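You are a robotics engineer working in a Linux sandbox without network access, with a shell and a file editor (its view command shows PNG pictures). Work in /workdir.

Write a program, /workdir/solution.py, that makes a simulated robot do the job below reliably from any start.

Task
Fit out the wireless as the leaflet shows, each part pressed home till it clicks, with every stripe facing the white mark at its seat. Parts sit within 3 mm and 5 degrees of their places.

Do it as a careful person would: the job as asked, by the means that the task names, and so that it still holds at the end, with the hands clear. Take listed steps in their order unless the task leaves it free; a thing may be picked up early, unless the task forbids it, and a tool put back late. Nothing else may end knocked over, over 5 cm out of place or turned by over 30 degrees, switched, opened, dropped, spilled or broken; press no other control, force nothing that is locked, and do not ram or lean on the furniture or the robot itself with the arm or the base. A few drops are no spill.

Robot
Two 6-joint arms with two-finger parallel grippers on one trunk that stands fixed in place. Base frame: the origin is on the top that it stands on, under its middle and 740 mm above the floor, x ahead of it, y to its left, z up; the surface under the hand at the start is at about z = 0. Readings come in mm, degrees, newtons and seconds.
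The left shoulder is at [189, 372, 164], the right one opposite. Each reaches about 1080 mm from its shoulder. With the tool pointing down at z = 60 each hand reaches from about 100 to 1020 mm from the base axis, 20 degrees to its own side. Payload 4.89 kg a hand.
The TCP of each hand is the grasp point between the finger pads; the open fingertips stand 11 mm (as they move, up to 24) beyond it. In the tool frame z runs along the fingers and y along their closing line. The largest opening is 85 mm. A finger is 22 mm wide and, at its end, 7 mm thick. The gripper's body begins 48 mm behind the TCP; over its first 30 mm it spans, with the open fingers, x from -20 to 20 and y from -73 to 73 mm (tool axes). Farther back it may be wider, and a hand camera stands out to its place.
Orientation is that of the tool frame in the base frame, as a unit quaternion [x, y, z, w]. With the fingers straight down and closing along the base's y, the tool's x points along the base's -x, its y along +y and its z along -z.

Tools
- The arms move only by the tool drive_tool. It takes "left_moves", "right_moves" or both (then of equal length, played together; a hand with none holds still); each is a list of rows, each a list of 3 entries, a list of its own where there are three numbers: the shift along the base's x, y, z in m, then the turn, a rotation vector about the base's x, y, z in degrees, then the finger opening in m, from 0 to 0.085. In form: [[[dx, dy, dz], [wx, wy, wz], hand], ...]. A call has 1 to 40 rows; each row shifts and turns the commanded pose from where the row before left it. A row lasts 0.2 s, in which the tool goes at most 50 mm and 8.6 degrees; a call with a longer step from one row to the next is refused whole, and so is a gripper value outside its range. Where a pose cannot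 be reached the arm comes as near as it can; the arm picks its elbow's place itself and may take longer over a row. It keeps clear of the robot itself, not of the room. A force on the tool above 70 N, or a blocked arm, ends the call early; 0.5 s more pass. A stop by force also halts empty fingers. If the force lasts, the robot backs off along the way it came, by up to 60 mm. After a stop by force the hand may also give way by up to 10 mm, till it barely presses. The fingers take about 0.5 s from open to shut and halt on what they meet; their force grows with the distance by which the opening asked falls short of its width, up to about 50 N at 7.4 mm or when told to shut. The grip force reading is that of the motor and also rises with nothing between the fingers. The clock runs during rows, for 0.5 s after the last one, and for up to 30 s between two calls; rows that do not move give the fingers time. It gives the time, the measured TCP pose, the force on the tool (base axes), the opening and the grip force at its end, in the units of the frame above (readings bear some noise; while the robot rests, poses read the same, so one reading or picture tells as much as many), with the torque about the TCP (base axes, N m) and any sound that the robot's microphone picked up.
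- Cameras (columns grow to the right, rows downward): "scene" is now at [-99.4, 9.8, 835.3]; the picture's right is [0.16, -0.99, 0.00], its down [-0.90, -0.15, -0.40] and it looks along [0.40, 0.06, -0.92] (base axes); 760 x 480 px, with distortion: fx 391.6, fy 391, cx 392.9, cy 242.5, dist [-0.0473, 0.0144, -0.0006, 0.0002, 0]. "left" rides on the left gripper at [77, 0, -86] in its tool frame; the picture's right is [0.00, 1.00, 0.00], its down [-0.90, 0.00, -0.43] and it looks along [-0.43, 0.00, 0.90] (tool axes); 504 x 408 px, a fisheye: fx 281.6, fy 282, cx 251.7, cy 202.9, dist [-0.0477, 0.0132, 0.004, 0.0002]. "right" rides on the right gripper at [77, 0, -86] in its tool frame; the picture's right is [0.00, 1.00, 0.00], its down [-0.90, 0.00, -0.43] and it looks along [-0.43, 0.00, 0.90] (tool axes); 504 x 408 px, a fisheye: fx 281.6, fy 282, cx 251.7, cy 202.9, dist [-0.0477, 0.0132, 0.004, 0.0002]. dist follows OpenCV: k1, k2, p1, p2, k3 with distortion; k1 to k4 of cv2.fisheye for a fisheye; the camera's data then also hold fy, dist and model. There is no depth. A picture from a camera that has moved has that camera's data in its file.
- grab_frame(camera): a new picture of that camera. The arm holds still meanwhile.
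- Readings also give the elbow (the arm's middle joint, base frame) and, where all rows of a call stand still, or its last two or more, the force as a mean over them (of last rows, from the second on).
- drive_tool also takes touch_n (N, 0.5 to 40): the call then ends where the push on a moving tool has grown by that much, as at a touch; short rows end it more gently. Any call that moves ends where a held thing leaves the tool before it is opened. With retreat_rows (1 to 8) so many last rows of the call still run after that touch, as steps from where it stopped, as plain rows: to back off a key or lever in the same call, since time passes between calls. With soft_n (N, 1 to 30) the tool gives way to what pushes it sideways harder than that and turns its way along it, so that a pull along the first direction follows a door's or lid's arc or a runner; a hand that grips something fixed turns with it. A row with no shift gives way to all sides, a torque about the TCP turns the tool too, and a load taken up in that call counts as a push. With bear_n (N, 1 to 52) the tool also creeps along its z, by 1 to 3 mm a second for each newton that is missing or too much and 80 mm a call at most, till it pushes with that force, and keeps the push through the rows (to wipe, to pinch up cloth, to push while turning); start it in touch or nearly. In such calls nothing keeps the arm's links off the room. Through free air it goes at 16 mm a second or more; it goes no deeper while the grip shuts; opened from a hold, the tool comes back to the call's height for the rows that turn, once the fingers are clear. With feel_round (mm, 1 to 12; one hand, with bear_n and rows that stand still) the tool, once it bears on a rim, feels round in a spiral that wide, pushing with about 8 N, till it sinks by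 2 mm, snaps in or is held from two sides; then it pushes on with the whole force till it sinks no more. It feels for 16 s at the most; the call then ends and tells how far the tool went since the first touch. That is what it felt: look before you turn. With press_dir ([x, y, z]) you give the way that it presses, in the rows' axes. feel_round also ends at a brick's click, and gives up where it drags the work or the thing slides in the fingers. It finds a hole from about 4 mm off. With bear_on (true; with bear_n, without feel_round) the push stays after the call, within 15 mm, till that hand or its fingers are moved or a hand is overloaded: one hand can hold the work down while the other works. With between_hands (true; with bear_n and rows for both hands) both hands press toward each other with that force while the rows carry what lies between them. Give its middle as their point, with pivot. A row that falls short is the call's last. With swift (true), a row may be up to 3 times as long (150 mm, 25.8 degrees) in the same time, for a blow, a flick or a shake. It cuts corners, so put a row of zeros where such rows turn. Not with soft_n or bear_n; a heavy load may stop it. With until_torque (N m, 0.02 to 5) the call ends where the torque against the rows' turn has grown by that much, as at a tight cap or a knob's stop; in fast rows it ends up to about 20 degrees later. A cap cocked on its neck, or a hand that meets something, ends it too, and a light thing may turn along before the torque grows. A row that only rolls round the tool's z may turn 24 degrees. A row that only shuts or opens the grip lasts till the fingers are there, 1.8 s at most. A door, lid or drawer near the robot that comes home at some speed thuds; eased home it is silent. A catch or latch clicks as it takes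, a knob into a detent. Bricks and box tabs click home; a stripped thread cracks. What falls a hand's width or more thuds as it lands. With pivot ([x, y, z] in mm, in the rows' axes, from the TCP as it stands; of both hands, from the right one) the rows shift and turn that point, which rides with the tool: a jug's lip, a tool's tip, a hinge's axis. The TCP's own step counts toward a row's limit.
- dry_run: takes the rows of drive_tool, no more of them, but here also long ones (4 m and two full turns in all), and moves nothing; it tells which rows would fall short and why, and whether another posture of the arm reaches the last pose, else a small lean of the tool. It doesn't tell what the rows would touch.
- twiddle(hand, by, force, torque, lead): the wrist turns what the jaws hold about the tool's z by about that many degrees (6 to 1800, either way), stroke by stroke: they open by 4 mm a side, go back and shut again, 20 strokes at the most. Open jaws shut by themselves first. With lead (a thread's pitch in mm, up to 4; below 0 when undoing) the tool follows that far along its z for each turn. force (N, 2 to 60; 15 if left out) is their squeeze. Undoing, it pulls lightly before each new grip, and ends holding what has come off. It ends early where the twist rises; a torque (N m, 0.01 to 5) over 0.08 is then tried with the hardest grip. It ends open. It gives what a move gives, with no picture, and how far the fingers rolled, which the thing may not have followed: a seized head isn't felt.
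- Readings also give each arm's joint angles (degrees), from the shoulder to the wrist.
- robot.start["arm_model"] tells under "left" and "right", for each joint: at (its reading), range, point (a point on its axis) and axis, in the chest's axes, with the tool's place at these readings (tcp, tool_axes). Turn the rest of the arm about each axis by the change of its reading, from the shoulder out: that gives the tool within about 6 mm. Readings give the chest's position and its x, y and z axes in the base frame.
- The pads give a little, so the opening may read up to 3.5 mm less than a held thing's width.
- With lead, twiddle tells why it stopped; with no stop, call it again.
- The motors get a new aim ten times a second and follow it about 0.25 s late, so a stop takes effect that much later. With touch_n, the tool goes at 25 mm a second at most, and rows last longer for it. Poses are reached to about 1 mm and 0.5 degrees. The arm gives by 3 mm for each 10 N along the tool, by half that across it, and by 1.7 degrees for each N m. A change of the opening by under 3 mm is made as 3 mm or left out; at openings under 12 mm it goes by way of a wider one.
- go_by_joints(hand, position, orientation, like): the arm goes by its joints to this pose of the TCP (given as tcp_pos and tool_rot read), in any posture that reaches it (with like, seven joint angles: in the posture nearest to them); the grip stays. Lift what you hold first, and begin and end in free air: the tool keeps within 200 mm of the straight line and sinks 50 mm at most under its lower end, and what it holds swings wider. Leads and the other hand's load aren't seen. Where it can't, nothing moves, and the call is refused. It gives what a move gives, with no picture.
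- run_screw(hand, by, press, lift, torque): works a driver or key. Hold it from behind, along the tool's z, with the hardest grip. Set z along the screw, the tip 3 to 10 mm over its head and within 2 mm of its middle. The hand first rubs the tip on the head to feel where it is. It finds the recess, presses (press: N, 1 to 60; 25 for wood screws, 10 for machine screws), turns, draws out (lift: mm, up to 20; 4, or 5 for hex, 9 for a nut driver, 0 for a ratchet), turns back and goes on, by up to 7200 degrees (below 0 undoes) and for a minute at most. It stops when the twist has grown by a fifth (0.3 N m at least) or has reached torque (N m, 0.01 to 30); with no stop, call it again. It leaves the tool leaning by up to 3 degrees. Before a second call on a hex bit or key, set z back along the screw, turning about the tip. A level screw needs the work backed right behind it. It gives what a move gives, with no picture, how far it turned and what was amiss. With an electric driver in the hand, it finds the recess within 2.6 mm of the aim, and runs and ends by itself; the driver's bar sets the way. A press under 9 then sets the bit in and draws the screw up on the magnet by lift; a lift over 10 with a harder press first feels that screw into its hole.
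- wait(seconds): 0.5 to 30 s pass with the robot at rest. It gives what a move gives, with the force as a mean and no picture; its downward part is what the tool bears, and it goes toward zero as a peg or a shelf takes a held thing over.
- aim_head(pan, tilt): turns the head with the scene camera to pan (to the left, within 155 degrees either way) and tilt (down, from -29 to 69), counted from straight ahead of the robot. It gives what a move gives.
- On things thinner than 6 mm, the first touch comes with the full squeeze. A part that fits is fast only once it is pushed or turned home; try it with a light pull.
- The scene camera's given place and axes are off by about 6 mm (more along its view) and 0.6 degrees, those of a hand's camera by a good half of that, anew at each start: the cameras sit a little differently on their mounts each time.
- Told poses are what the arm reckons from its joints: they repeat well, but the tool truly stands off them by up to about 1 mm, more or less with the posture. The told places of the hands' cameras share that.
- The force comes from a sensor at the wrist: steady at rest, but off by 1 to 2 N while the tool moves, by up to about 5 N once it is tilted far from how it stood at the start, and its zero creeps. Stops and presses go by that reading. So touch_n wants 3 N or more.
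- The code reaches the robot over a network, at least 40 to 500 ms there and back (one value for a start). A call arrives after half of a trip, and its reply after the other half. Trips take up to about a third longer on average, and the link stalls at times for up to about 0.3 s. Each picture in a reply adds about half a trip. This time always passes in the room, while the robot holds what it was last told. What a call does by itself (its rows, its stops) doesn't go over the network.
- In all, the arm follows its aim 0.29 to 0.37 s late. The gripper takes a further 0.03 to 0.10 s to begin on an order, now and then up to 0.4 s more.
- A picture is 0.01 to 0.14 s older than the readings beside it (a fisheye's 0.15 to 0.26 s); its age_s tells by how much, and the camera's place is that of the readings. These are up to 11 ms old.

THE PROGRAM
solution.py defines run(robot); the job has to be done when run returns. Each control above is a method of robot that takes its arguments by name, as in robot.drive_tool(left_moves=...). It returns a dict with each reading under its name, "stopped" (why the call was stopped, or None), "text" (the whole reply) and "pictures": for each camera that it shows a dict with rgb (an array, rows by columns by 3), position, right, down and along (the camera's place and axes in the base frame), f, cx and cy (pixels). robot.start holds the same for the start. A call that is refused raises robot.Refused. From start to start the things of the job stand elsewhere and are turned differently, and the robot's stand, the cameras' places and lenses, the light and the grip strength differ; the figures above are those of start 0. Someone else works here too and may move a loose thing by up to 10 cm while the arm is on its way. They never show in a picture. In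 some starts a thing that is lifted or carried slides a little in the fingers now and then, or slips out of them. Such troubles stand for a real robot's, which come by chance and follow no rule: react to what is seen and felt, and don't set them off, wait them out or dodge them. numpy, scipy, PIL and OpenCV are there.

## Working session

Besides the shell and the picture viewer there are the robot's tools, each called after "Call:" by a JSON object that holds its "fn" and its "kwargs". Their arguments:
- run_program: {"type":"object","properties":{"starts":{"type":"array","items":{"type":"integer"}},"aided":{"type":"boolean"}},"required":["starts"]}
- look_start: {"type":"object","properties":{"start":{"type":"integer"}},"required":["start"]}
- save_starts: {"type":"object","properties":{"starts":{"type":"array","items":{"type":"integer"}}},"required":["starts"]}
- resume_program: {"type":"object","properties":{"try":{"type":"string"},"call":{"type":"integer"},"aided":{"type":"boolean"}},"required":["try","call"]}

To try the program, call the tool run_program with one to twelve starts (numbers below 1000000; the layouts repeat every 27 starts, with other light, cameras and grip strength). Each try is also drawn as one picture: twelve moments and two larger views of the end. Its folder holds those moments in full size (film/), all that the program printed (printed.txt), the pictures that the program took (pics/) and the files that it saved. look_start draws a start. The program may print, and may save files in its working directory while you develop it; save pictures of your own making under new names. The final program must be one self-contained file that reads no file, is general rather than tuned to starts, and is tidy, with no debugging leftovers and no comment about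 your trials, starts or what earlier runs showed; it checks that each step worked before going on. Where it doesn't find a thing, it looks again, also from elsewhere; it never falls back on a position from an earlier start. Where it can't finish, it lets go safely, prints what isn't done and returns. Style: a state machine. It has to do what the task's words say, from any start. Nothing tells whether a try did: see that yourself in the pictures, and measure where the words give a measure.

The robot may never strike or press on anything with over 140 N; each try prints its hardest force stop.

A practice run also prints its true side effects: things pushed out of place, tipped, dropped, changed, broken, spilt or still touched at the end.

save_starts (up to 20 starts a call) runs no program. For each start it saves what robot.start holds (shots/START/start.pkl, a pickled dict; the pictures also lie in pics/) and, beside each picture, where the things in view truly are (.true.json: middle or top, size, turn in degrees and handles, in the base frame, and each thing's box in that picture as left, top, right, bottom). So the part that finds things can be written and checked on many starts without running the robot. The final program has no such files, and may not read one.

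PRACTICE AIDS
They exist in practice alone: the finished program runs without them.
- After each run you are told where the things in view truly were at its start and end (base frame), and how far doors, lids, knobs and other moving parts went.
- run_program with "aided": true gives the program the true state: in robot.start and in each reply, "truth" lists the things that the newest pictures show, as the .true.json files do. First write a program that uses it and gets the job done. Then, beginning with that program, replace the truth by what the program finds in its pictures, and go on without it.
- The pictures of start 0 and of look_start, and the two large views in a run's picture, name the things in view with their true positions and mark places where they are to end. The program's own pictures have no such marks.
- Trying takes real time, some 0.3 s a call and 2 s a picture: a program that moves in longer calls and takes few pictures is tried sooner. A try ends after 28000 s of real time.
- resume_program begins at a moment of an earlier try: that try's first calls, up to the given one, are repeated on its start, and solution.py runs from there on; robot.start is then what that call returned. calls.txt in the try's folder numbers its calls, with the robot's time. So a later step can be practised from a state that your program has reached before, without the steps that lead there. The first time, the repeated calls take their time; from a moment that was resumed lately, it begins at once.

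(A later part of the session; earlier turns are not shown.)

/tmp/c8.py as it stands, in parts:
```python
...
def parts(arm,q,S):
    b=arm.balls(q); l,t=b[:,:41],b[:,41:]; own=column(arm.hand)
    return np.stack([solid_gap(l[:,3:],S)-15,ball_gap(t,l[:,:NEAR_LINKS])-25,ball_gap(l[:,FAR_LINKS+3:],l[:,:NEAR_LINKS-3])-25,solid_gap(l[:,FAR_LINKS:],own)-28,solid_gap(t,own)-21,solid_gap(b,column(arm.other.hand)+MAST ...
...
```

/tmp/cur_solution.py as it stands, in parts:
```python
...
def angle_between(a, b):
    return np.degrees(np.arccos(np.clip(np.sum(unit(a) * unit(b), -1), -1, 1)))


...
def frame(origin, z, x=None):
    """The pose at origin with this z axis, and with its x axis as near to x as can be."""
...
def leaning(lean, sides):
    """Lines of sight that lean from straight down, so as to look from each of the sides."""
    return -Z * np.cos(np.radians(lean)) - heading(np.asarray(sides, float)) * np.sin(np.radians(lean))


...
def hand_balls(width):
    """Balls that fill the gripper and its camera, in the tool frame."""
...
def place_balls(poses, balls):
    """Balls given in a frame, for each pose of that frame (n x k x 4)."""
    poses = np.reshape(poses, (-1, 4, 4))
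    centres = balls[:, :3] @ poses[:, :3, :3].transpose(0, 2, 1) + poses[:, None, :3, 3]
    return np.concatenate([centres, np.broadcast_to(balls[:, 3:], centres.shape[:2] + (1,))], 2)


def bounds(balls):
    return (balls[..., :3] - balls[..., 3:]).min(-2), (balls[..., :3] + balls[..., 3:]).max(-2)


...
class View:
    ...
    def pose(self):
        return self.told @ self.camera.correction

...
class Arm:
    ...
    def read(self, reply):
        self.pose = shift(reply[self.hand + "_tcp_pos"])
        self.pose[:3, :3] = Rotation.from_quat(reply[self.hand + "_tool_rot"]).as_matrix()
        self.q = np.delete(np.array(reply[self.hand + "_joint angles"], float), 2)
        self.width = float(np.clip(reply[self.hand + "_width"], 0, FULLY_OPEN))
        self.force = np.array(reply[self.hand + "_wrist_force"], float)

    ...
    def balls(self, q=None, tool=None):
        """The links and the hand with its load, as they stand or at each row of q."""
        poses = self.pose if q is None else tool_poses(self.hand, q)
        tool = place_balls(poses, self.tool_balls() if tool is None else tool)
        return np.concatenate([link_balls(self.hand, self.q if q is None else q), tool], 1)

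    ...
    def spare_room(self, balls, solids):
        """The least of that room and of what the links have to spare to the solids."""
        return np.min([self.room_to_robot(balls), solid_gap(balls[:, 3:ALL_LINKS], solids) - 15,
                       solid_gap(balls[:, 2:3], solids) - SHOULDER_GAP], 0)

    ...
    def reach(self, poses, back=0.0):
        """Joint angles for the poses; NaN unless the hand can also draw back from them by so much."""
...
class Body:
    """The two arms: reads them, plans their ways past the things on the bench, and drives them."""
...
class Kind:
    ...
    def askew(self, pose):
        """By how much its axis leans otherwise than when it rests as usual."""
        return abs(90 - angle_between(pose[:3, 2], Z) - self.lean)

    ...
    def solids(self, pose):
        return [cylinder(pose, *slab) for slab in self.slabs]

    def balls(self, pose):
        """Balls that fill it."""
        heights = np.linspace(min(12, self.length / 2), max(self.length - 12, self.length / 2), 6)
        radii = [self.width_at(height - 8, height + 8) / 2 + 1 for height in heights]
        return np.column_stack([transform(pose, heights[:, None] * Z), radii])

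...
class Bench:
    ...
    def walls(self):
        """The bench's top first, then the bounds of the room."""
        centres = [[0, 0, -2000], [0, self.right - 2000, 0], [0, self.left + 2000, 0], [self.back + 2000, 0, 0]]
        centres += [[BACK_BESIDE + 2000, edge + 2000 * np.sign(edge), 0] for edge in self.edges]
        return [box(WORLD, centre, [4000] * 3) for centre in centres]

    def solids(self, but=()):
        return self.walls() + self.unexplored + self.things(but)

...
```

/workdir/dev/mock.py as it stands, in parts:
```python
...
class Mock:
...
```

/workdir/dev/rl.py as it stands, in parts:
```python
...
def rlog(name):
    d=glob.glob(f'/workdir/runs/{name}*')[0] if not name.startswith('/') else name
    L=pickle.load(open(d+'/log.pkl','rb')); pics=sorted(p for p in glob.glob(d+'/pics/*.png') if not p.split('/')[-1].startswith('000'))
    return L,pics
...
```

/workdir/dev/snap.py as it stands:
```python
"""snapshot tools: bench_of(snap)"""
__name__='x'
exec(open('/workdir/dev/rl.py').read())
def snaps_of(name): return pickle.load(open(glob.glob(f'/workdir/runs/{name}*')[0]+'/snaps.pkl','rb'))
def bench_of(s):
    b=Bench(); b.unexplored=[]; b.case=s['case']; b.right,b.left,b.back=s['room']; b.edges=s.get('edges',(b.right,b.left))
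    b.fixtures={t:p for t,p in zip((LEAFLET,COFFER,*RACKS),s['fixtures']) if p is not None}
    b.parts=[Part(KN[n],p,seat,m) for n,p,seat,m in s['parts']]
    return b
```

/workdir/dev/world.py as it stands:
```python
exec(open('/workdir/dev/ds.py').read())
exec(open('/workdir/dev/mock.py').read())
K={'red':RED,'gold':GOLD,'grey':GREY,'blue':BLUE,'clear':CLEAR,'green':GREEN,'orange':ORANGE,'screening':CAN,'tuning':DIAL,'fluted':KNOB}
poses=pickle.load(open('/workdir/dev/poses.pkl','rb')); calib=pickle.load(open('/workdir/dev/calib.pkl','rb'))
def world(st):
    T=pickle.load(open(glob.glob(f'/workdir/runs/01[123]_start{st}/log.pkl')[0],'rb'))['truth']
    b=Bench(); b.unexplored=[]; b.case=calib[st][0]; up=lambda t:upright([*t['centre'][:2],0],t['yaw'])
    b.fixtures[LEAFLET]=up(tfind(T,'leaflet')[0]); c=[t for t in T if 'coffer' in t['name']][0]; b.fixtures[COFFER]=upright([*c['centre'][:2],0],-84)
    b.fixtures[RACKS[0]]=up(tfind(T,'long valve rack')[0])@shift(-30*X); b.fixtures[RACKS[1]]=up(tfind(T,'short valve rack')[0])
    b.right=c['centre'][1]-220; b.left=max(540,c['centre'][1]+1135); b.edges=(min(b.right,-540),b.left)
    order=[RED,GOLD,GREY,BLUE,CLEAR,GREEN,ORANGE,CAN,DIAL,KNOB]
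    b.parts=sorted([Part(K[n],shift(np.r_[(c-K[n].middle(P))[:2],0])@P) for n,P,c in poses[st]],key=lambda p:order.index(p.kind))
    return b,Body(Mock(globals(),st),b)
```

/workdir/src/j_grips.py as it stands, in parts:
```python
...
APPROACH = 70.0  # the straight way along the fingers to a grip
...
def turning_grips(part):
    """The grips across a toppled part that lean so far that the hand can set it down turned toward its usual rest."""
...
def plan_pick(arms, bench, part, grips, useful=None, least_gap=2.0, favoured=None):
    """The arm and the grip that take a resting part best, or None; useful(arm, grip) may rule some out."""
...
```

Call:
{"fn": "run_program", "kwargs": {"starts": [148,150,121,127,131,134], "aided": true}}

```text
start 148: the program ran to its end; ended at 972 s after 413 calls; force stops 0; side effects: none; picture: runs/040_start148/film.png
truly, at the start (base frame, mm): wireless case middle [336.0, -65.0, 33.0], turned -90.0 degrees; red valve middle [392.0, 320.0, 15.0], turned -157.0 degrees; gold valve middle [165.0, 34.0, 15.0], turned -117.0 degrees; grey valve middle [454.0, 266.0, 18.0], turned 58.0 degrees; clear valve middle [495.0, -494.0, 19.0], turned 154.0 degrees; blue valve middle [248.0, -519.0, 17.0], turned 91.0 degrees; green coil middle [342.0, 199.0, 15.0], turned -76.0 degrees; screening can middle [407.0, 148.0, 22.0], turned 96.0 degrees; orange coil middle [347.0, -546.0, 15.0], turned 163.0 degrees; screening can middle [150.0, -122.0, 22.0], turned 86.0 degrees; fluted knob middle [474.0, 57.0, 9.0], turned 155.0 degrees; fluted knob middle [445.0, -300.0, 9.0], turned 103.0 degrees; tuning dial middle [380.0, -307.0, 11.0], turned -157.0 degrees; wireless leaflet middle [630.0, -48.0, 133.0],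 turned -91.0 degrees; coffer lid middle [645.0, -525.0, 59.0], turned to -0.0 degrees (shut 0.0, open 100.0); spares coffer middle [646.0, -525.0, 28.0], turned -84.0 degrees
truly, at the end (base frame, mm): wireless case middle [336.0, -65.0, 33.0], turned -90.0 degrees; red valve middle [398.0, 320.0, 15.0], turned 8.0 degrees; gold valve middle [165.0, 34.0, 15.0], turned -117.0 degrees; grey valve middle [454.0, 266.0, 18.0], turned 58.0 degrees; clear valve middle [388.0, -125.0, 107.0], turned -90.0 degrees; blue valve middle [248.0, -519.0, 17.0], turned 91.0 degrees; green coil middle [342.0, 199.0, 16.0], turned -76.0 degrees; screening can middle [407.0, 148.0, 22.0], turned 96.0 degrees; orange coil middle [347.0, -546.0, 15.0], turned 163.0 degrees; screening can middle [150.0, -122.0, 22.0], turned 86.0 degrees; fluted knob middle [291.0, -5.0, 63.0], turned -165.0 degrees; fluted knob middle [291.0, -125.0, 63.0], turned 60.0 degrees; tuning dial middle [296.0, -65.0, 65.0], turned -90.0 degrees; wireless leaflet middle [630.0, -48.0, 133.0], turned -91.0 degrees
truly, parts that move: coffer lid turns from 0 (shut) to 100 (open) degrees: -0 at the start, -0 to -0 on the way, -0 at the end
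end 972.3 cpu 75 MB 261

start 150: the program ran to its end; ended at 1125 s after 457 calls; force stops 0; side effects: none; picture: runs/040_start150/film.png
truly, at the start (base frame, mm): wireless case middle [336.0, -165.0, 33.0], turned -90.0 degrees; red valve middle [337.0, 258.0, 15.0], turned -169.0 degrees; gold valve middle [342.0, 134.0, 15.0], turned -14.0 degrees; grey valve middle [117.0, 287.0, 18.0], turned -171.0 degrees; clear valve middle [307.0, -620.0, 19.0], turned 45.0 degrees; blue valve middle [167.0, -518.0, 17.0], turned -95.0 degrees; green coil middle [116.0, 197.0, 15.0], turned 167.0 degrees; screening can middle [444.0, 126.0, 22.0], turned 73.0 degrees; orange coil middle [158.0, -220.0, 15.0], turned 120.0 degrees; screening can middle [510.0, -432.0, 22.0], turned -162.0 degrees; fluted knob middle [449.0, 40.0, 9.0], turned -56.0 degrees; fluted knob middle [428.0, -398.0, 9.0], turned -153.0 degrees; tuning dial middle [508.0, -529.0, 11.0], turned -123.0 degrees; wireless leaflet middle [614.0, -160.0, 133.0], turned -95.0 degrees; coffer lid middle [646.0, -625.0, 59.0], turned to -0.0 degrees (shut 0.0, open 100.0); spares coffer middle [646.0, -625.0, 28.0], turned -84.0 degrees
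truly, at the end (base frame, mm): wireless case middle [335.0, -165.0, 33.0], turned -90.0 degrees; red valve middle [337.0, 258.0, 15.0], turned -169.0 degrees; gold valve middle [349.0, 133.0, 15.0], turned -8.0 degrees; grey valve middle [117.0, 287.0, 18.0], turned -171.0 degrees; clear valve middle [388.0, -225.0, 107.0], turned -89.0 degrees; blue valve middle [167.0, -518.0, 17.0], turned -95.0 degrees; green coil middle [116.0, 197.0, 15.0], turned 167.0 degrees; screening can middle [419.0, 69.0, 23.0], turned -18.0 degrees; orange coil middle [158.0, -220.0, 15.0], turned 120.0 degrees; screening can middle [510.0, -432.0, 22.0], turned -162.0 degrees; fluted knob middle [290.0, -106.0, 63.0], turned -151.0 degrees; fluted knob middle [291.0, -226.0, 63.0], turned 136.0 degrees; tuning dial middle [295.0, -166.0, 65.0], turned -90.0 degrees; wireless leaflet middle [614.0, -160.0, 133.0], turned -95.0 degrees; short valve rack middle [265.0, -463.0, 11.0], turned -97.0 degrees
truly, parts that move: coffer lid turns from 0 (shut) to 100 (open) degrees: -0 at the start, -0 to -0 on the way, -0 at the end
end 1125.3 cpu 102 MB 236

start 121: the program ran to its end; ended at 1460 s after 523 calls; force stops 0; side effects: none; picture: runs/040_start121/film.png
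truly, at the start (base frame, mm): wireless case middle [336.0, -65.0, 33.0], turned -90.0 degrees; red valve middle [392.0, 320.0, 15.0], turned -157.0 degrees; gold valve middle [165.0, 34.0, 15.0], turned -117.0 degrees; grey valve middle [454.0, 266.0, 18.0], turned 58.0 degrees; clear valve middle [494.0, -495.0, 19.0], turned 154.0 degrees; blue valve middle [248.0, -519.0, 17.0], turned 91.0 degrees; green coil middle [342.0, 199.0, 15.0], turned -76.0 degrees; screening can middle [407.0, 148.0, 22.0], turned 96.0 degrees; orange coil middle [347.0, -546.0, 15.0], turned 163.0 degrees; screening can middle [149.0, -122.0, 22.0], turned 86.0 degrees; fluted knob middle [474.0, 57.0, 9.0], turned 155.0 degrees; fluted knob middle [445.0, -300.0, 9.0], turned 103.0 degrees; tuning dial middle [379.0, -308.0, 11.0], turned -157.0 degrees; wireless leaflet middle [630.0, -48.0, 133.0], turned -91.0 degrees; coffer lid middle [645.0, -525.0, 59.0], turned to -0.0 degrees (shut 0.0, open 100.0); spares coffer middle [646.0, -525.0, 28.0], turned -84.0 degrees
truly, at the end (base frame, mm): wireless case middle [336.0, -65.0, 33.0], turned -90.0 degrees; red valve middle [392.0, 320.0, 15.0], turned -157.0 degrees; gold valve middle [165.0, 34.0, 15.0], turned -117.0 degrees; grey valve middle [454.0, 266.0, 18.0], turned 58.0 degrees; clear valve middle [388.0, -125.0, 107.0], turned -90.0 degrees; blue valve middle [248.0, -519.0, 17.0], turned 91.0 degrees; green coil middle [342.0, 199.0, 15.0], turned -76.0 degrees; screening can middle [407.0, 148.0, 22.0], turned 96.0 degrees; orange coil middle [347.0, -546.0, 15.0], turned 163.0 degrees; screening can middle [149.0, -122.0, 22.0], turned 86.0 degrees; fluted knob middle [291.0, -5.0, 63.0], turned -87.0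 degrees; fluted knob middle [291.0, -125.0, 63.0], turned 143.0 degrees; tuning dial middle [296.0, -65.0, 65.0], turned -90.0 degrees; wireless leaflet middle [630.0, -48.0, 133.0], turned -91.0 degrees
truly, parts that move: coffer lid turns from 0 (shut) to 100 (open) degrees: -0 at the start, -0 to -0 on the way, -0 at the end
end 1460.0 cpu 162 MB 246

start 127: the program ran to its end; ended at 1064 s after 446 calls; force stops 0; side effects: none; picture: runs/040_start127/film.png
truly, at the start (base frame, mm): wireless case middle [336.0, -65.0, 33.0], turned -90.0 degrees; red valve middle [469.0, 29.0, 15.0], turned -45.0 degrees; gold valve middle [174.0, -95.0, 15.0], turned 141.0 degrees; grey valve middle [188.0, 167.0, 18.0], turned 74.0 degrees; clear valve middle [285.0, -499.0, 19.0], turned 0.0 degrees; blue valve middle [473.0, -158.0, 17.0], turned -147.0 degrees; green coil middle [465.0, 195.0, 15.0], turned 7.0 degrees; screening can middle [359.0, 164.0, 22.0], turned -30.0 degrees; orange coil middle [160.0, -253.0, 15.0], turned -118.0 degrees; screening can middle [474.0, -54.0, 22.0], turned -9.0 degrees; fluted knob middle [407.0, 356.0, 9.0], turned 154.0 degrees; fluted knob middle [102.0, -96.0, 9.0], turned 150.0 degrees; tuning dial middle [446.0, -274.0, 11.0], turned -40.0 degrees; coffer lid middle [645.0, -525.0, 59.0], turned to -0.0 degrees (shut 0.0, open 100.0); spares coffer middle [646.0, -525.0, 28.0], turned -84.0 degrees; wireless leaflet middle [629.0, -58.0, 133.0], turned -91.0 degrees
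truly, at the end (base frame, mm): wireless case middle [336.0, -65.0, 33.0], turned -90.0 degrees; red valve middle [469.0, 29.0, 15.0], turned -45.0 degrees; gold valve middle [174.0, -95.0, 15.0], turned 141.0 degrees; grey valve middle [188.0, 167.0, 18.0], turned 74.0 degrees; clear valve middle [388.0, -125.0, 107.0], turned -91.0 degrees; blue valve middle [473.0, -158.0, 17.0], turned -147.0 degrees; green coil middle [465.0, 195.0, 15.0], turned 7.0 degrees; screening can middle [350.0, 148.0, 23.0], turned -121.0 degrees; orange coil middle [160.0, -253.0, 15.0], turned -118.0 degrees; screening can middle [474.0, -54.0, 22.0], turned -9.0 degrees; fluted knob middle [291.0, -125.0, 63.0], turned -155.0 degrees; fluted knob middle [291.0, -5.0, 63.0], turned -152.0 degrees; tuning dial middle [296.0, -65.0, 65.0], turned -90.0 degrees; short valve rack middle [266.0, -365.0, 11.0], turned -90.0 degrees
truly, parts that move: coffer lid turns from 0 (shut) to 100 (open) degrees: -0 at the start, -0 to -0 on the way, -0 at the end
end 1063.9 cpu 94 MB 249

start 131: the program ran to its end; ended at 1361 s after 520 calls; force stops 0; side effects: none; picture: runs/040_start131/film.png
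truly, at the start (base frame, mm): wireless case middle [254.0, 33.0, 33.0], turned -180.0 degrees; red valve middle [461.0, 174.0, 15.0], turned -73.0 degrees; gold valve middle [217.0, 397.0, 15.0], turned 28.0 degrees; grey valve middle [337.0, 394.0, 18.0], turned 14.0 degrees; clear valve middle [138.0, -212.0, 19.0], turned 29.0 degrees; blue valve middle [240.0, -160.0, 17.0], turned 73.0 degrees; green coil middle [206.0, 225.0, 15.0], turned 75.0 degrees; screening can middle [437.0, 388.0, 22.0], turned 179.0 degrees; orange coil middle [481.0, -278.0, 15.0], turned 97.0 degrees; screening can middle [367.0, -222.0, 22.0], turned 0.0 degrees; fluted knob middle [557.0, 243.0, 9.0], turned -110.0 degrees; fluted knob middle [471.0, -120.0, 9.0], turned 82.0 degrees; tuning dial middle [451.0, -210.0, 11.0], turned -92.0 degrees; wireless leaflet middle [625.0, -15.0, 133.0], turned -90.0 degrees; coffer lid middle [645.0, -475.0, 59.0], turned to -0.0 degrees (shut 0.0, open 100.0); spares coffer middle [646.0, -475.0, 28.0], turned -84.0 degrees
truly, at the end (base frame, mm): wireless case middle [327.0, 243.0, 54.0], turned 171.0 degrees; gold valve middle [217.0, 397.0, 15.0], turned 28.0 degrees; clear valve middle [265.0, 203.0, 134.0], turned 170.0 degrees; blue valve middle [240.0, -160.0, 17.0], turned 73.0 degrees; screening can middle [435.0, 413.0, 23.0], turned 94.0 degrees; orange coil middle [481.0, -278.0, 15.0], turned 96.0 degrees; screening can middle [366.0, -222.0, 22.0], turned -1.0 degrees; fluted knob middle [408.0, -224.0, 13.0], turned 12.0 degrees; tuning dial middle [335.0, 283.0, 85.0], turned 171.0 degrees; coffer lid middle [645.0, -475.0, 59.0], turned to -0.0 degrees (shut 0.0, open 100.0)
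truly, parts that move: coffer lid turns from 0 (shut) to 100 (open) degrees: -0 at the start, -0 to -0 on the way, -0 at the end
Not done: knob at TONE
end 1361.3 cpu 171 MB 247

start 134: the program ran to its end; ended at 1540 s after 631 calls; force stops 0; side effects: none; picture: runs/040_start134/film.png
truly, at the start (base frame, mm): wireless case middle [344.0, -156.0, 33.0], turned -93.0 degrees; red valve middle [171.0, -110.0, 15.0], turned 3.0 degrees; gold valve middle [364.0, 84.0, 15.0], turned 176.0 degrees; grey valve middle [86.0, 204.0, 18.0], turned 58.0 degrees; clear valve middle [353.0, -379.0, 19.0], turned 62.0 degrees; blue valve middle [213.0, -348.0, 17.0], turned 132.0 degrees; green coil middle [346.0, 222.0, 15.0], turned 148.0 degrees; screening can middle [461.0, 217.0, 22.0], turned -110.0 degrees; orange coil middle [453.0, -471.0, 15.0], turned -36.0 degrees; screening can middle [227.0, -645.0, 22.0], turned 168.0 degrees; fluted knob middle [450.0, 93.0, 9.0], turned 169.0 degrees; fluted knob middle [175.0, -254.0, 9.0], turned -72.0 degrees; tuning dial middle [434.0, -566.0, 11.0], turned 119.0 degrees; wireless leaflet middle [602.0, -113.0, 133.0], turned -95.0 degrees
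truly, at the end (base frame, mm): wireless case middle [344.0, -156.0, 33.0], turned -93.0 degrees; red valve middle [63.0, -134.0, 15.0], turned 8.0 degrees; gold valve middle [353.0, 83.0, 15.0], turned -177.0 degrees; grey valve middle [86.0, 204.0, 18.0], turned 58.0 degrees; clear valve middle [393.0, -219.0, 107.0], turned -93.0 degrees; blue valve middle [213.0, -348.0, 17.0], turned 132.0 degrees; green coil middle [346.0, 222.0, 15.0], turned 148.0 degrees; screening can middle [461.0, 217.0, 22.0], turned -110.0 degrees; orange coil middle [453.0, -471.0, 15.0], turned -36.0 degrees; screening can middle [227.0, -645.0, 22.0], turned 168.0 degrees; fluted knob middle [296.0, -214.0, 63.0], turned -32.0 degrees; fluted knob middle [302.0, -94.0, 63.0], turned -57.0 degrees; tuning dial middle [275.0, 350.0, 17.0], turned 138.0 degrees; wireless leaflet middle [602.0, -113.0, 133.0], turned -95.0 degrees; short valve rack middle [259.0, -453.0, 11.0], turned -93.0 degrees
truly, parts that move: coffer lid turns from 0 (shut) to 100 (open) degrees: -0 at the start, -0 to -0 on the way, -0 at the end
Not done: dial at its shaft
end 1539.5 cpu 189 MB 235
```

```bash
cd /workdir && grep -v "^   TEXT\|^  push\|^  sight\|^stripes\|^key" runs/040_start131/trace.txt | cut -c1-230 | sed -n 20,220p
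```

```text
[192s cpu20 #25] recover 
[196s cpu20 #25] find_in_hand 
  found 0.77 1
   MOVING with 30 [[0.0, -1.0, 0.0], [-1.0, 0.0, 0.0]]
[207s cpu21 #28] lay_down 
[225s cpu21 #28] approach 
[229s cpu22 #29] grasp 
  refit 0.75
[241s cpu22 #30] pass_to_top 
  refit 0.55
[266s cpu23 #32] measure 
[287s cpu24 #36] come_over_seat 
[294s cpu24 #37] lower 
touch at 3.1 [1.1 1.  1.9] 
[304s cpu24 #38] align 
[306s cpu24 #38] centre_key 
[323s cpu24 #38] press 
[334s cpu24 #38] inspect 
inspect clear valve 0.54 [-0.  -0.6  0.9] -1.8
   TRUTH [0. 0. 0.] yaw -1.0 tilt 0
[337s cpu24 #39] next_step dial
[337s cpu24 #39] approach 
[343s cpu25 #40] grasp 
  refit 0.68
drop: FORCED DROP dial [378. 241.  66.]
[367s cpu27 #41] recover 
[369s cpu27 #41] approach 
[369s cpu27 #41] search 
fallen [368. 271.  11.] -> [368. 271.  12.] 0.69 1
   FALLEN dial (array([368., 271.,  10.]), 0, np.False_, np.False_) TRUE [([369.0, 272.0, 11.0], 0)]
[416s cpu32 #48] approach 
[425s cpu33 #49] grasp 
  refit 0.66
[437s cpu33 #50] come_over_seat 
[440s cpu33 #51] lower 
touch at 0.9 [0.6 0.1 1.4] 
[453s cpu33 #52] align 
[455s cpu33 #52] turn_dial 
skirt 2.2 [-0.1 -0.3  3.8] 
  refit 0.8
align -0.0
[460s cpu34 #53] press 
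[472s cpu34 #53] inspect 
inspect dial 1.0 [-0.  -0.9  5. ] 0.5
   TRUTH [-0.  -0.   0.5] yaw 0.0 tilt 0
[475s cpu34 #54] next_step knob
[475s cpu34 #54] approach 
[481s cpu34 #55] grasp 
  refit 0.79
drop: FORCED DROP knob [ 430. -207.   66.]
[505s cpu36 #56] recover 
[508s cpu37 #56] approach 
[508s cpu37 #56] search 
fallen [ 297. -373.   12.] -> [ 297. -372.   12.] 0.29 77
fallen [ 297. -304.   11.] -> [ 296. -302.   10.] 0.44 78
fallen [ 408. -223.   13.] -> [ 409. -224.   14.] 0.47 176
   FALLEN knob None TRUE [([557.0, 243.0, 9.0], 0), ([408.0, -224.0, 13.0], 154)]
[600s cpu60 #69] approach 
[600s cpu60 #69] search 
fallen [550. 242.  14.] -> [557. 242.   8.] 0.86 4
   FALLEN knob (array([557., 242.,   9.]), 0, np.False_, np.False_) TRUE [([557.0, 243.0, 9.0], 0), ([408.0, -224.0, 13.0], 154)]
[678s cpu80 #84] approach 
[689s cpu80 #85] grasp 
  refit 0.84
[700s cpu81 #86] come_over_seat 
[704s cpu81 #87] lower 
touch at 1.2 [0.5 0.6 1. ] 
[717s cpu81 #88] align 
[717s cpu81 #88] press 
[726s cpu81 #88] inspect 
inspect knob 0.97 [-0.1 -0.3 -0.1] 0.0
   TRUTH [-0. -1.  0.] yaw 44.0 tilt 0
[728s cpu81 #89] next_step knob
[728s cpu81 #89] approach 
approach: the knob is not where it was
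[739s cpu82 #91] recover 
[741s cpu82 #91] approach 
[741s cpu82 #91] search 
fallen [379.  85.  79.] -> [375.  83.  76.] 0.57 83
fallen [358. 230.  11.] -> [365. 226.  33.] 0.32 178
fallen [361. 417.  29.] -> [364. 419.  34.] 0.41 88
   FALLEN knob (array([375.,  83.,  76.]), 83, np.True_, np.True_) TRUE [([314.0, 79.0, 63.0], 0), ([408.0, -224.0, 13.0], 154)]
[826s cpu99 #104] approach 
[842s cpu100 #106] grasp 
grasp: the fingers missed the knob
[851s cpu100 #106] recover 
[856s cpu100 #106] approach 
[877s cpu101 #108] grasp 
grasp: the fingers missed the knob
[885s cpu101 #108] recover 
[891s cpu101 #108] approach 
[901s cpu101 #110] grasp 
grasp: the fingers missed the knob
[909s cpu101 #110] recover 
[915s cpu101 #110] approach 
[915s cpu101 #110] search 
fallen [313.  79.  65.] -> [317.  86.  74.] 0.37 13
fallen [370. -19.  69.] -> [367. -19.  77.] 0.61 90
fallen [253. -18.  66.] -> [258. -18.  76.] 0.63 174
   FALLEN knob (array([258., -18.,  76.]), 174, np.True_, np.True_) TRUE [([314.0, 79.0, 63.0], 0), ([408.0, -224.0, 13.0], 154)]
[1041s cpu133 #131] approach 
[1053s cpu134 #132] grasp 
grasp: the fingers missed the knob
[1063s cpu134 #132] recover 
[1068s cpu134 #132] approach 
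[1083s cpu136 #134] grasp 
grasp: the fingers missed the knob
[1092s cpu137 #134] recover 
[1098s cpu137 #134] approach 
[1124s cpu139 #136] grasp 
grasp: the fingers missed the knob
[1134s cpu140 #136] recover 
[1139s cpu140 #136] approach 
[1139s cpu140 #136] search 
fallen [370. -20.  72.] -> [368. -20.  76.] 0.57 84
fallen [315.  82.  76.] -> [314.  79.  62.] 0.78 1
   FALLEN knob (array([314.,  79.,  62.]), 1, np.True_, np.False_) TRUE [([314.0, 79.0, 63.0], 0), ([408.0, -224.0, 13.0], 154)]
[1221s cpu164 #146] approach 
[1242s cpu165 #148] grasp 
  refit 0.22
   STOP stopped in row 12 (right hand): the held thing left the tool; the commanded pose is now the measured one 1258.1
drop: a part slipped out of the right hand
[1258s cpu167 #149] recover 
[1262s cpu167 #149] approach 
[1262s cpu167 #149] search 
search: the case was not found again
[1280s cpu168 #153] recover 
[1282s cpu168 #153] approach 
[1282s cpu168 #153] search 
search: the case was not found again
[1336s cpu170 #167] recover 
[1338s cpu170 #167] approach 
[1338s cpu170 #167] search 
search: the case was not found again
[1356s cpu171 #171] recover 
[1358s cpu171 #171] next_step 
[1358s cpu171 #171] finish 
Not done: knob at TONE
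```

```bash
cd /workdir && grep -v "^   TEXT\|^  push\|^  sight\|^stripes\|^key\|recover \|approach $" runs/040_start134/trace.txt | cut -c1-200 | sed -n 26,130p; cat runs/0[23]*/trace.txt runs/03[78]*/printed.txt 2>/dev/null | grep "slipped out" | sort | uniq -c
```

```text
[216s cpu23 #36] come_over_seat 
[224s cpu24 #37] lower 
touch at 0.8 [ 0.8 -0.7  0.5] 
[232s cpu24 #38] align 
[233s cpu24 #38] centre_key 
[249s cpu24 #38] press 
[259s cpu24 #38] inspect 
inspect clear valve 0.74 [ 0.3  0.3 -0.1] -0.3
   TRUTH [0.3 0.2 0. ] yaw 0.0 tilt 0
[263s cpu24 #39] next_step dial
[275s cpu25 #40] grasp 
  refit 0.63
drop: FORCED DROP dial [207. -72.  65.]
[298s cpu28 #41] search 
fallen [220. -51.  11.] -> [217. -51.  12.] 0.97 179
   FALLEN dial (array([217., -51.,  12.]), 179, np.True_, np.True_) TRUE []
[353s cpu33 #49] grasp 
grasp: a finger met something beside the dial
[365s cpu34 #50] grasp 
grasp: a finger met something beside the dial
[384s cpu36 #51] grasp 
  refit 0.83
   MOVING with 48 [[-0.41, 0.91, 0.0], [0.46, 0.2, 0.87]]
[393s cpu36 #52] lay_down 
[405s cpu36 #52] search 
fallen [274. 353.  11.] -> [273. 359.  19.] 0.56 120
fallen [ 35. 320.  79.] -> [ 31. 327.  80.] 0.18 109
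   FALLEN dial (array([273., 359.,  19.]), 120, np.True_, np.True_) TRUE [([273.0, 360.0, 17.0], 123)]
[493s cpu53 #62] grasp 
  refit 0.75
   MOVING with 48 [[-0.21, -0.98, 0.0], [-0.85, 0.18, 0.5]]
[504s cpu54 #63] lay_down 
[512s cpu54 #63] search 
fallen [266. 358.  18.] -> [266. 357.  18.] 0.63 118
   FALLEN dial (array([266., 357.,  18.]), 118, np.True_, np.True_) TRUE [([266.0, 358.0, 17.0], 121)]
[576s cpu71 #71] grasp 
  refit 0.46
   MOVING with 48 [[-0.21, -0.98, 0.0], [-0.85, 0.18, 0.5]]
[586s cpu72 #72] lay_down 
[595s cpu72 #72] search 
fallen [234. 355.  19.] -> [234. 355.  17.] 0.7 122
   FALLEN dial (array([234., 355.,  17.]), 122, np.True_, np.True_) TRUE [([234.0, 356.0, 17.0], 121)]
[658s cpu88 #80] grasp 
  refit 0.66
   MOVING with 48 [[-0.21, -0.98, 0.0], [-0.85, 0.18, 0.5]]
[668s cpu89 #81] lay_down 
[677s cpu89 #81] search 
fallen [235. 355.  18.] -> [235. 355.  17.] 0.66 124
   FALLEN dial (array([235., 355.,  17.]), 124, np.True_, np.True_) TRUE [([234.0, 356.0, 18.0], 123)]
[734s cpu99 #89] grasp 
  refit 0.55
   MOVING with 48 [[-0.21, -0.98, 0.0], [-0.85, 0.18, 0.5]]
[744s cpu99 #90] lay_down 
[752s cpu99 #90] search 
fallen [241. 356.  19.] -> [241. 356.  18.] 0.63 121
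   FALLEN dial (array([241., 356.,  18.]), 121, np.True_, np.True_) TRUE [([241.0, 357.0, 17.0], 123)]
[810s cpu110 #98] grasp 
  refit 0.5
   MOVING with 48 [[-0.21, -0.98, 0.0], [-0.85, 0.18, 0.5]]
[820s cpu110 #99] lay_down 
[830s cpu111 #99] search 
fallen [228. 350.  11.] -> [229. 356.  18.] 0.78 125
   FALLEN dial (array([229., 356.,  18.]), 125, np.True_, np.True_) TRUE [([228.0, 357.0, 17.0], 123)]
[884s cpu116 #107] grasp 
  refit 0.57
   MOVING with 48 [[0.41, -0.91, 0.0], [-0.79, -0.35, 0.5]]
[894s cpu117 #108] lay_down 
[904s cpu117 #108] search 
fallen [302. 415.  11.] -> [300. 415.  11.] 0.98 180
   FALLEN dial (array([300., 415.,  11.]), 180, np.True_, np.True_) TRUE []
[969s cpu122 #116] grasp 
  refit 0.6
   MOVING with 48 [[0.81, -0.59, 0.0], [-0.51, -0.7, 0.5]]
[979s cpu123 #117] lay_down 
[991s cpu123 #117] next_step knob
[1003s cpu124 #118] grasp 
  refit 0.9
drop: FORCED DROP knob [289. 249.  65.]
[1024s cpu126 #119] search 
fallen [363. 279.   9.] -> [362. 280.  14.] 1.04 91
   FALLEN knob (array([362., 280.,  14.]), 91, np.True_, np.True_) TRUE [([450.0, 93.0, 9.0], 0), ([362.0, 279.0, 13.0], 90)]
[1070s cpu131 #127] grasp 
  refit 1.0
   MOVING with 18 [[0.0, 0.0, -1.0], [-0.81, 0.59, 0.0]]
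[1080s cpu131 #128] lay_down 
[1092s cpu132 #128] search 
fallen [412. 391.   9.] -> [413. 389.   8.] 0.93 2
   FALLEN knob (array([413., 389.,   9.]), 0, np.False_, np.False_) TRUE [([450.0, 93.0, 9.0], 0), ([413.0, 389.0, 9.0], 0)]
[1142s cpu137 #136] grasp 
  refit 0.91
[1152s cpu137 #137] come_over_seat 
[1156s cpu137 #138] lower 
touch at -0.4 [-0.9  0.1  0.1] 
[1167s cpu137 #139] align 
[1167s cpu137 #139] press 
[1176s cpu137 #139] inspect 
inspect knob 1.0 [ 0.1 -0.5 -0.4] 0.0
   TRUTH [ 0.3 -0.2  0. ] yaw 36.0 tilt 0
[1180s cpu138 #140] next_step knob
[1186s cpu138 #141] grasp 
  refit 0.9
drop: FORCED DROP knob [403. 117.  64.]
[1204s cpu139 #142] search 
fallen [378. 134.  11.] -> [378. 133.  10.] 0.95 176
   FALLEN knob (array([378., 133.,  10.]), 176, np.True_, np.True_) TRUE [([378.0, 134.0, 9.0], 180), ([302.0, -94.0, 63.0], 0)]
      1 come_over_seat: a part slipped out of the right hand
      1 drop: a part slipped out of the right hand
      8 grasp: a part slipped out of the left hand
      4 grasp: a part slipped out of the right hand
      1 lay_down: a part slipped out of the left hand
      2 measure: a part slipped out of the right hand
      2 pass_to_top: a part slipped out of the left hand
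      3 pass_to_top: a part slipped out of the right hand
      1 recover: a part slipped out of the left hand
```

```bash
cd /workdir && for s in 148 150 121 127; do echo == $s; grep "FORCED DROP\|FALLEN\|MOVING\|^[a-z_]*: \|set_down\|HEARD" runs/040_start$s/trace.txt | grep -v "FORCED shifted" | sed 's/np\.//g; s/array//' | cut -c1-170; done
```

```text
== 148
   MOVING with 30 [[0.0, -1.0, 0.0], [-1.0, 0.0, 0.0]]
drop: FORCED DROP dial [307. 281.  65.]
   FALLEN dial (([282., 285.,  33.]), 1, True_, False_) TRUE [([282.0, 286.0, 33.0], 0)]
drop: FORCED DROP knob [421. 406.  67.]
   FALLEN knob (([320., 359.,  10.]), 179, True_, True_) TRUE [([319.0, 360.0, 9.0], 180), ([445.0, -300.0, 9.0], 0)]
   MOVING with 26 [[0.21, -0.98, 0.0], [-0.85, -0.18, 0.5]]
   FALLEN knob (([485., 429.,  14.]), 92, True_, True_) TRUE [([483.0, 430.0, 13.0], 90), ([445.0, -300.0, 9.0], 0)]
   MOVING with 26 [[0.0, -1.0, 0.0], [-0.97, 0.0, -0.26]]
   FALLEN knob (([479., 429.,   9.]), 0, False_, False_) TRUE [([478.0, 430.0, 9.0], 0), ([445.0, -300.0, 9.0], 0)]
drop: FORCED DROP knob [345. 277.  65.]
   FALLEN knob (([341., 259.,  15.]), 88, True_, True_) TRUE [([291.0, -5.0, 63.0], 0), ([341.0, 259.0, 13.0], 89)]
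   MOVING with 18 [[0.0, 0.0, 1.0], [-0.98, 0.21, 0.0]]
   FALLEN knob (([ 480., -348.,   14.]), 90, True_, True_) TRUE [([291.0, -5.0, 63.0], 0), ([479.0, -347.0, 13.0], 89)]
   MOVING with 26 [[0.0, -1.0, 0.0], [-0.71, 0.0, -0.71]]
   FALLEN knob (([ 479., -450.,    9.]), 0, False_, False_) TRUE [([291.0, -5.0, 63.0], 0), ([479.0, -450.0, 9.0], 0)]
== 150
   MOVING with 30 [[0.0, -1.0, 0.0], [-0.97, 0.0, -0.26]]
drop: FORCED DROP dial [263. 323.  68.]
   FALLEN dial (([218., 347.,  10.]), 0, False_, False_) TRUE [([218.0, 348.0, 11.0], 0)]
drop: FORCED DROP knob [413. 166.  60.]
   FALLEN knob (([385., 176.,   9.]), 178, True_, True_) TRUE [([385.0, 177.0, 9.0], 180), ([428.0, -398.0, 9.0], 0)]
   MOVING with 26 [[-0.41, -0.91, 0.0], [-0.46, 0.2, 0.87]]
lay_down: no place to go to can be reached
[549s cpu49 #66] set_down 
   FALLEN knob (([491., 292.,   9.]), 179, True_, True_) TRUE [([491.0, 293.0, 9.0], 180), ([428.0, -398.0, 9.0], 0)]
   MOVING with 26 [[-0.59, 0.81, 0.0], [0.57, 0.42, 0.71]]
   FALLEN knob (([481., 325.,  12.]), 91, True_, True_) TRUE [([482.0, 325.0, 13.0], 89), ([428.0, -398.0, 9.0], 0)]
   MOVING with 26 [[0.0, -1.0, 0.0], [-0.97, 0.0, -0.26]]
   FALLEN knob (([481., 213.,   9.]), 0, False_, False_) TRUE [([481.0, 214.0, 9.0], 0), ([428.0, -398.0, 9.0], 0)]
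drop: FORCED DROP knob [301. 127.  64.]
   FALLEN knob (([267.,  68.,  13.]), 89, True_, True_) TRUE [([290.0, -106.0, 63.0], 0), ([267.0, 69.0, 13.0], 89)]
   MOVING with 18 [[0.0, 0.0, 1.0], [-0.91, -0.41, 0.0]]
   FALLEN knob (([475., 213.,  13.]), 93, True_, True_) TRUE [([290.0, -106.0, 63.0], 0), ([475.0, 214.0, 13.0], 90)]
   MOVING with 26 [[0.0, -1.0, 0.0], [-1.0, 0.0, 0.0]]
   FALLEN knob (([420., 373.,   9.]), 0, False_, False_) TRUE [([290.0, -106.0, 63.0], 0), ([420.0, 373.0, 9.0], 0)]
== 121
   MOVING with 30 [[0.0, -1.0, 0.0], [-1.0, 0.0, 0.0]]
drop: FORCED DROP dial [329. 262.  67.]
   FALLEN dial (([309., 262.,  10.]), 0, False_, False_) TRUE [([304.0, 263.0, 24.0], 42)]
grasp: the fingers missed the dial
drop: FORCED DROP knob [ 370. -244.   68.]
   FALLEN knob (([ 382., -270.,   14.]), 86, True_, True_) TRUE [([383.0, -268.0, 13.0], 90), ([445.0, -300.0, 9.0], 0)]
   MOVING with 18 [[0.0, 0.0, -1.0], [-0.98, -0.21, 0.0]]
   FALLEN knob (([ 372., -381.,   14.]), 89, True_, True_) TRUE [([373.0, -380.0, 13.0], 90), ([445.0, -300.0, 9.0], 0)]
   MOVING with 26 [[0.0, -1.0, 0.0], [-0.71, 0.0, -0.71]]
   FALLEN knob (([ 445., -415.,    9.]), 0, False_, False_) TRUE [([446.0, -413.0, 9.0], 0), ([445.0, -300.0, 9.0], 0)]
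drop: FORCED DROP knob [486. 156.  64.]
   FALLEN knob (([392., -59.,  75.]), 89, True_, True_) TRUE [([291.0, -5.0, 63.0], 0), ([464.0, 0.0, 13.0], 89)]
grasp: the fingers missed the knob
grasp: the fingers missed the knob
grasp: the fingers missed the knob
   FALLEN knob (([466.,  -0.,  13.]), 94, True_, True_) TRUE [([291.0, -5.0, 63.0], 0), ([464.0, 0.0, 13.0], 89)]
   MOVING with 18 [[0.0, 0.0, 1.0], [-1.0, 0.0, 0.0]]
   FALLEN knob (([480., 427.,  14.]), 91, True_, True_) TRUE [([291.0, -5.0, 63.0], 0), ([478.0, 426.0, 13.0], 89)]
   MOVING with 26 [[0.0, -1.0, 0.0], [-0.87, 0.0, -0.5]]
   FALLEN knob (([482., 424.,   9.]), 0, False_, False_) TRUE [([291.0, -5.0, 63.0], 0), ([481.0, 425.0, 9.0], 0)]
== 127
   MOVING with 33 [[-0.21, -0.98, 0.0], [-0.98, 0.21, 0.0]]
drop: FORCED DROP dial [413. 324.  66.]
   FALLEN dial (([456., 413.,  18.]), 124, True_, True_) TRUE [([456.0, 413.0, 18.0], 123)]
   MOVING with 21 [[0.0, 0.0, -1.0], [-0.98, 0.21, 0.0]]
   FALLEN dial (([ 409., -409.,   10.]), 0, False_, False_) TRUE [([410.0, -409.0, 11.0], 0)]
drop: FORCED DROP knob [ 327. -276.   67.]
   FALLEN knob (([ 385., -361.,    9.]), 0, False_, False_) TRUE [([405.0, 357.0, 9.0], 0), ([386.0, -361.0, 9.0], 0)]
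drop: FORCED DROP knob [411. 191.  67.]
   FALLEN knob (([371., 199.,  10.]), 178, True_, True_) TRUE [([371.0, 199.0, 9.0], 180), ([291.0, -5.0, 63.0], 0)]
   MOVING with 26 [[-0.59, -0.81, 0.0], [-0.4, 0.29, 0.87]]
lay_down: no place to go to can be reached
[741s cpu66 #93] set_down 
   FALLEN knob (([417., 359.,  10.]), 173, True_, True_) TRUE [([416.0, 360.0, 9.0], 180), ([291.0, -5.0, 63.0], 0)]
   MOVING with 26 [[0.59, -0.81, 0.0], [-0.57, -0.42, 0.71]]
lay_down: a part slipped out of the right hand
   FALLEN knob (([626., 373.,  13.]), 90, True_, True_) TRUE [([626.0, 372.0, 13.0], 89), ([291.0, -5.0, 63.0], 0)]
   MOVING with 26 [[0.0, -1.0, 0.0], [-0.71, 0.0, -0.71]]
   FALLEN knob (([446., 389.,   9.]), 0, False_, False_) TRUE [([446.0, 389.0, 9.0], 0), ([291.0, -5.0, 63.0], 0)]
```

```bash
cd /workdir && cat > /tmp/t/b1.py <<'E'
exec(open('/workdir/dev/snap.py').read())
exec(open('/workdir/dev/mock.py').read())
S=snaps_of('040_start134'); L,pics=rlog('040_start134')
s=[s for s in S if 'beside the dial' in s['why']][-1]; b=bench_of(s); part=b.parts[s['part']]
body=Body(Mock(globals(),134%27),b)
for i in (62,71,89,107):
    part.pose=L[i]['part']; print(i,np.round(part.middle),round(part.kind.askew(part.pose)),'axis',part.pose[:3,2])
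    g=turning_grips(part); tools=part.pose@np.array([x.tool for x in g])
    print(' n',len(g),'pitches',sorted({round(90-angle_between(x.tool[:3,2],-Z)) for x in g}))
    lean=angle_between(tools[:,:3,2],-Z); shut=np.array([bounds(place_balls(t,hand_balls(x.width)))[0][0,2] for t,x in zip(tools,g)])
    ok=shut>1.5; print(' floor ok',ok.sum(),'leans',np.unique(lean[ok].round()))
    for arm in body.arms:
        q=arm.reach(tools[ok],APPROACH); r=~np.isnan(q[:,0]); print(' ',arm.hand,'reach',r.sum(),'room',(arm.spare_room(arm.balls(q[r],hand_balls(0)),b.solids(but=[part]))>0).sum() if r.any() else 0)
    for gap in (2,-1.5): print(' ',gap,plan_pick(body.arms,b,part,g,least_gap=gap) is not None)
E
python3 /tmp/t/b1.py
```

```text
Traceback (most recent call last):
  File "/tmp/t/b1.py", line 7, in <module>
    part.pose=L[i]['part']; print(i,np.round(part.middle),round(part.kind.askew(part.pose)),'axis',part.pose[:3,2])
                                             ^^^^^^^^^^^
  File "/tmp/cur_solution.py", line 1440, in middle
    return self.kind.middle(self.pose)
           ~~~~~~~~~~~~~~~~^^^^^^^^^^^
  File "/tmp/cur_solution.py", line 1079, in middle
    return transform(pose, Z * self.length / 2)
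  File "/tmp/cur_solution.py", line 87, in transform
    return np.asarray(points, float) @ pose[:3, :3].T + pose[:3, 3]
                                       ~~~~^^^^^^^^
TypeError: 'NoneType' object is not subscriptable
```

```bash
cd /workdir && sed -i 's/(62,71,89,107)/(61,70,88,106)/' /tmp/t/b1.py && python3 /tmp/t/b1.py
```

```text
61 [273. 359.  19.] 120 axis [ 0.03  0.87 -0.49]
 n 3600 pitches [0, 15, 30, 45, 60, 75]
 floor ok 275 leans [30. 32. 38. 41. 45. 46. 50. 53. 60. 61. 64. 66. 75.]
  left reach 174 room 0
  right reach 0 room 0
  2 False
  -1.5 False
70 [266. 357.  18.] 118 axis [ 0.08  0.88 -0.47]
 n 3600 pitches [0, 15, 30, 45, 60, 75]
 floor ok 266 leans [29. 31. 36. 41. 44. 45. 48. 49. 53. 58. 60. 62. 65. 73. 74. 76.]
  left reach 177 room 0
  right reach 0 room 0
  2 False
  -1.5 False
88 [235. 355.  17.] 124 axis [-0.03  0.83 -0.56]
 n 3600 pitches [0, 15, 30, 45, 60, 75]
 floor ok 242 leans [34. 37. 38. 47. 49. 51. 52. 59. 60. 64. 66.]
  left reach 115 room 0
  right reach 0 room 0
  2 False
  -1.5 False
106 [229. 356.  18.] 125 axis [ 0.24  0.79 -0.57]
 n 3600 pitches [0, 15, 30, 45, 60, 75]
 floor ok 245 leans [35. 38. 39. 48. 49. 50. 52. 53. 60. 61. 65. 67.]
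  left reach 161 room 0
  right reach 0 room 0
  2 False
  -1.5 False
```

```bash
cd /workdir && grep -n "TRUNK\|def column" -A3 src/c_arm.py | head -50; cat > /tmp/t/b2.py <<'E'
exec(open('/workdir/dev/world.py').read())
b,body=world(0); b.parts=[]; b.fixtures={}; b.case=None; sol=b.walls()[:1]
dirs=leaning(40,range(0,360,30))
ys=np.arange(450,-451,-70); print('   ',' '.join(f'{y:4d}' for y in ys))
for x in range(480,199,-35):
    row=[]
    for y in ys:
        ok=np.zeros(len(dirs),bool)
        for s in (1,-1):
            tools=np.array([frame(np.array([x,y,20])-20*d,d,s*Z) for d in dirs])
            for arm in body.arms:
                q=arm.reach(tools,APPROACH); r=~np.isnan(q[:,0])
                if r.any(): ok[r]|=arm.spare_room(arm.balls(q[r],hand_balls(0)),sol)>0
        row.append(ok.sum())
    print(x,' '.join(f'{v:4d}' for v in row))
E
python3 /tmp/t/b2.py
```

```text
190:def column(hand):
191-    foot = shift([SHOULDER[0], SHOULDER[1] * (-1 if hand == "left" else 1), 0])
192-    return [cylinder(foot, 0, 100, 76), cylinder(foot, 0, 240, 62)]
193-
--
197:TRUNK = column("left") + column("right") + MAST
198-COLUMN_BALLS = np.concatenate([beads([60, y, 25], [60, y, 190], 7, 60) for y in (-420, 420)]
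199-                              + [beads([15, 0, 30], [-60, 0, 400], 9, 38)])
     450  380  310  240  170  100   30  -40 -110 -180 -250 -320 -390
480   12   12   12   12   12   12   12   12   12   12   12   12   12
445   11   11   12   12   12   12   12   12   12   12   12   12   11
410   10   11   11   12   12   12   12   12   12   12   12   11   11
375   10   10   11   12   12   12   12   12   12   12   12   11    9
340    9    9   10   12   12   12   12   12   12   12   12   10    9
305    8    9    9   10   12   12   12   12   12   12   10    9    9
270    8    8    8    9   12   12   12   12   12   12    9    8    8
235    6    6    8    9   11   12   12   12   12   11    9    8    5
200    4    4    5    8   10   11   11   11   11   11    8    5    4
```

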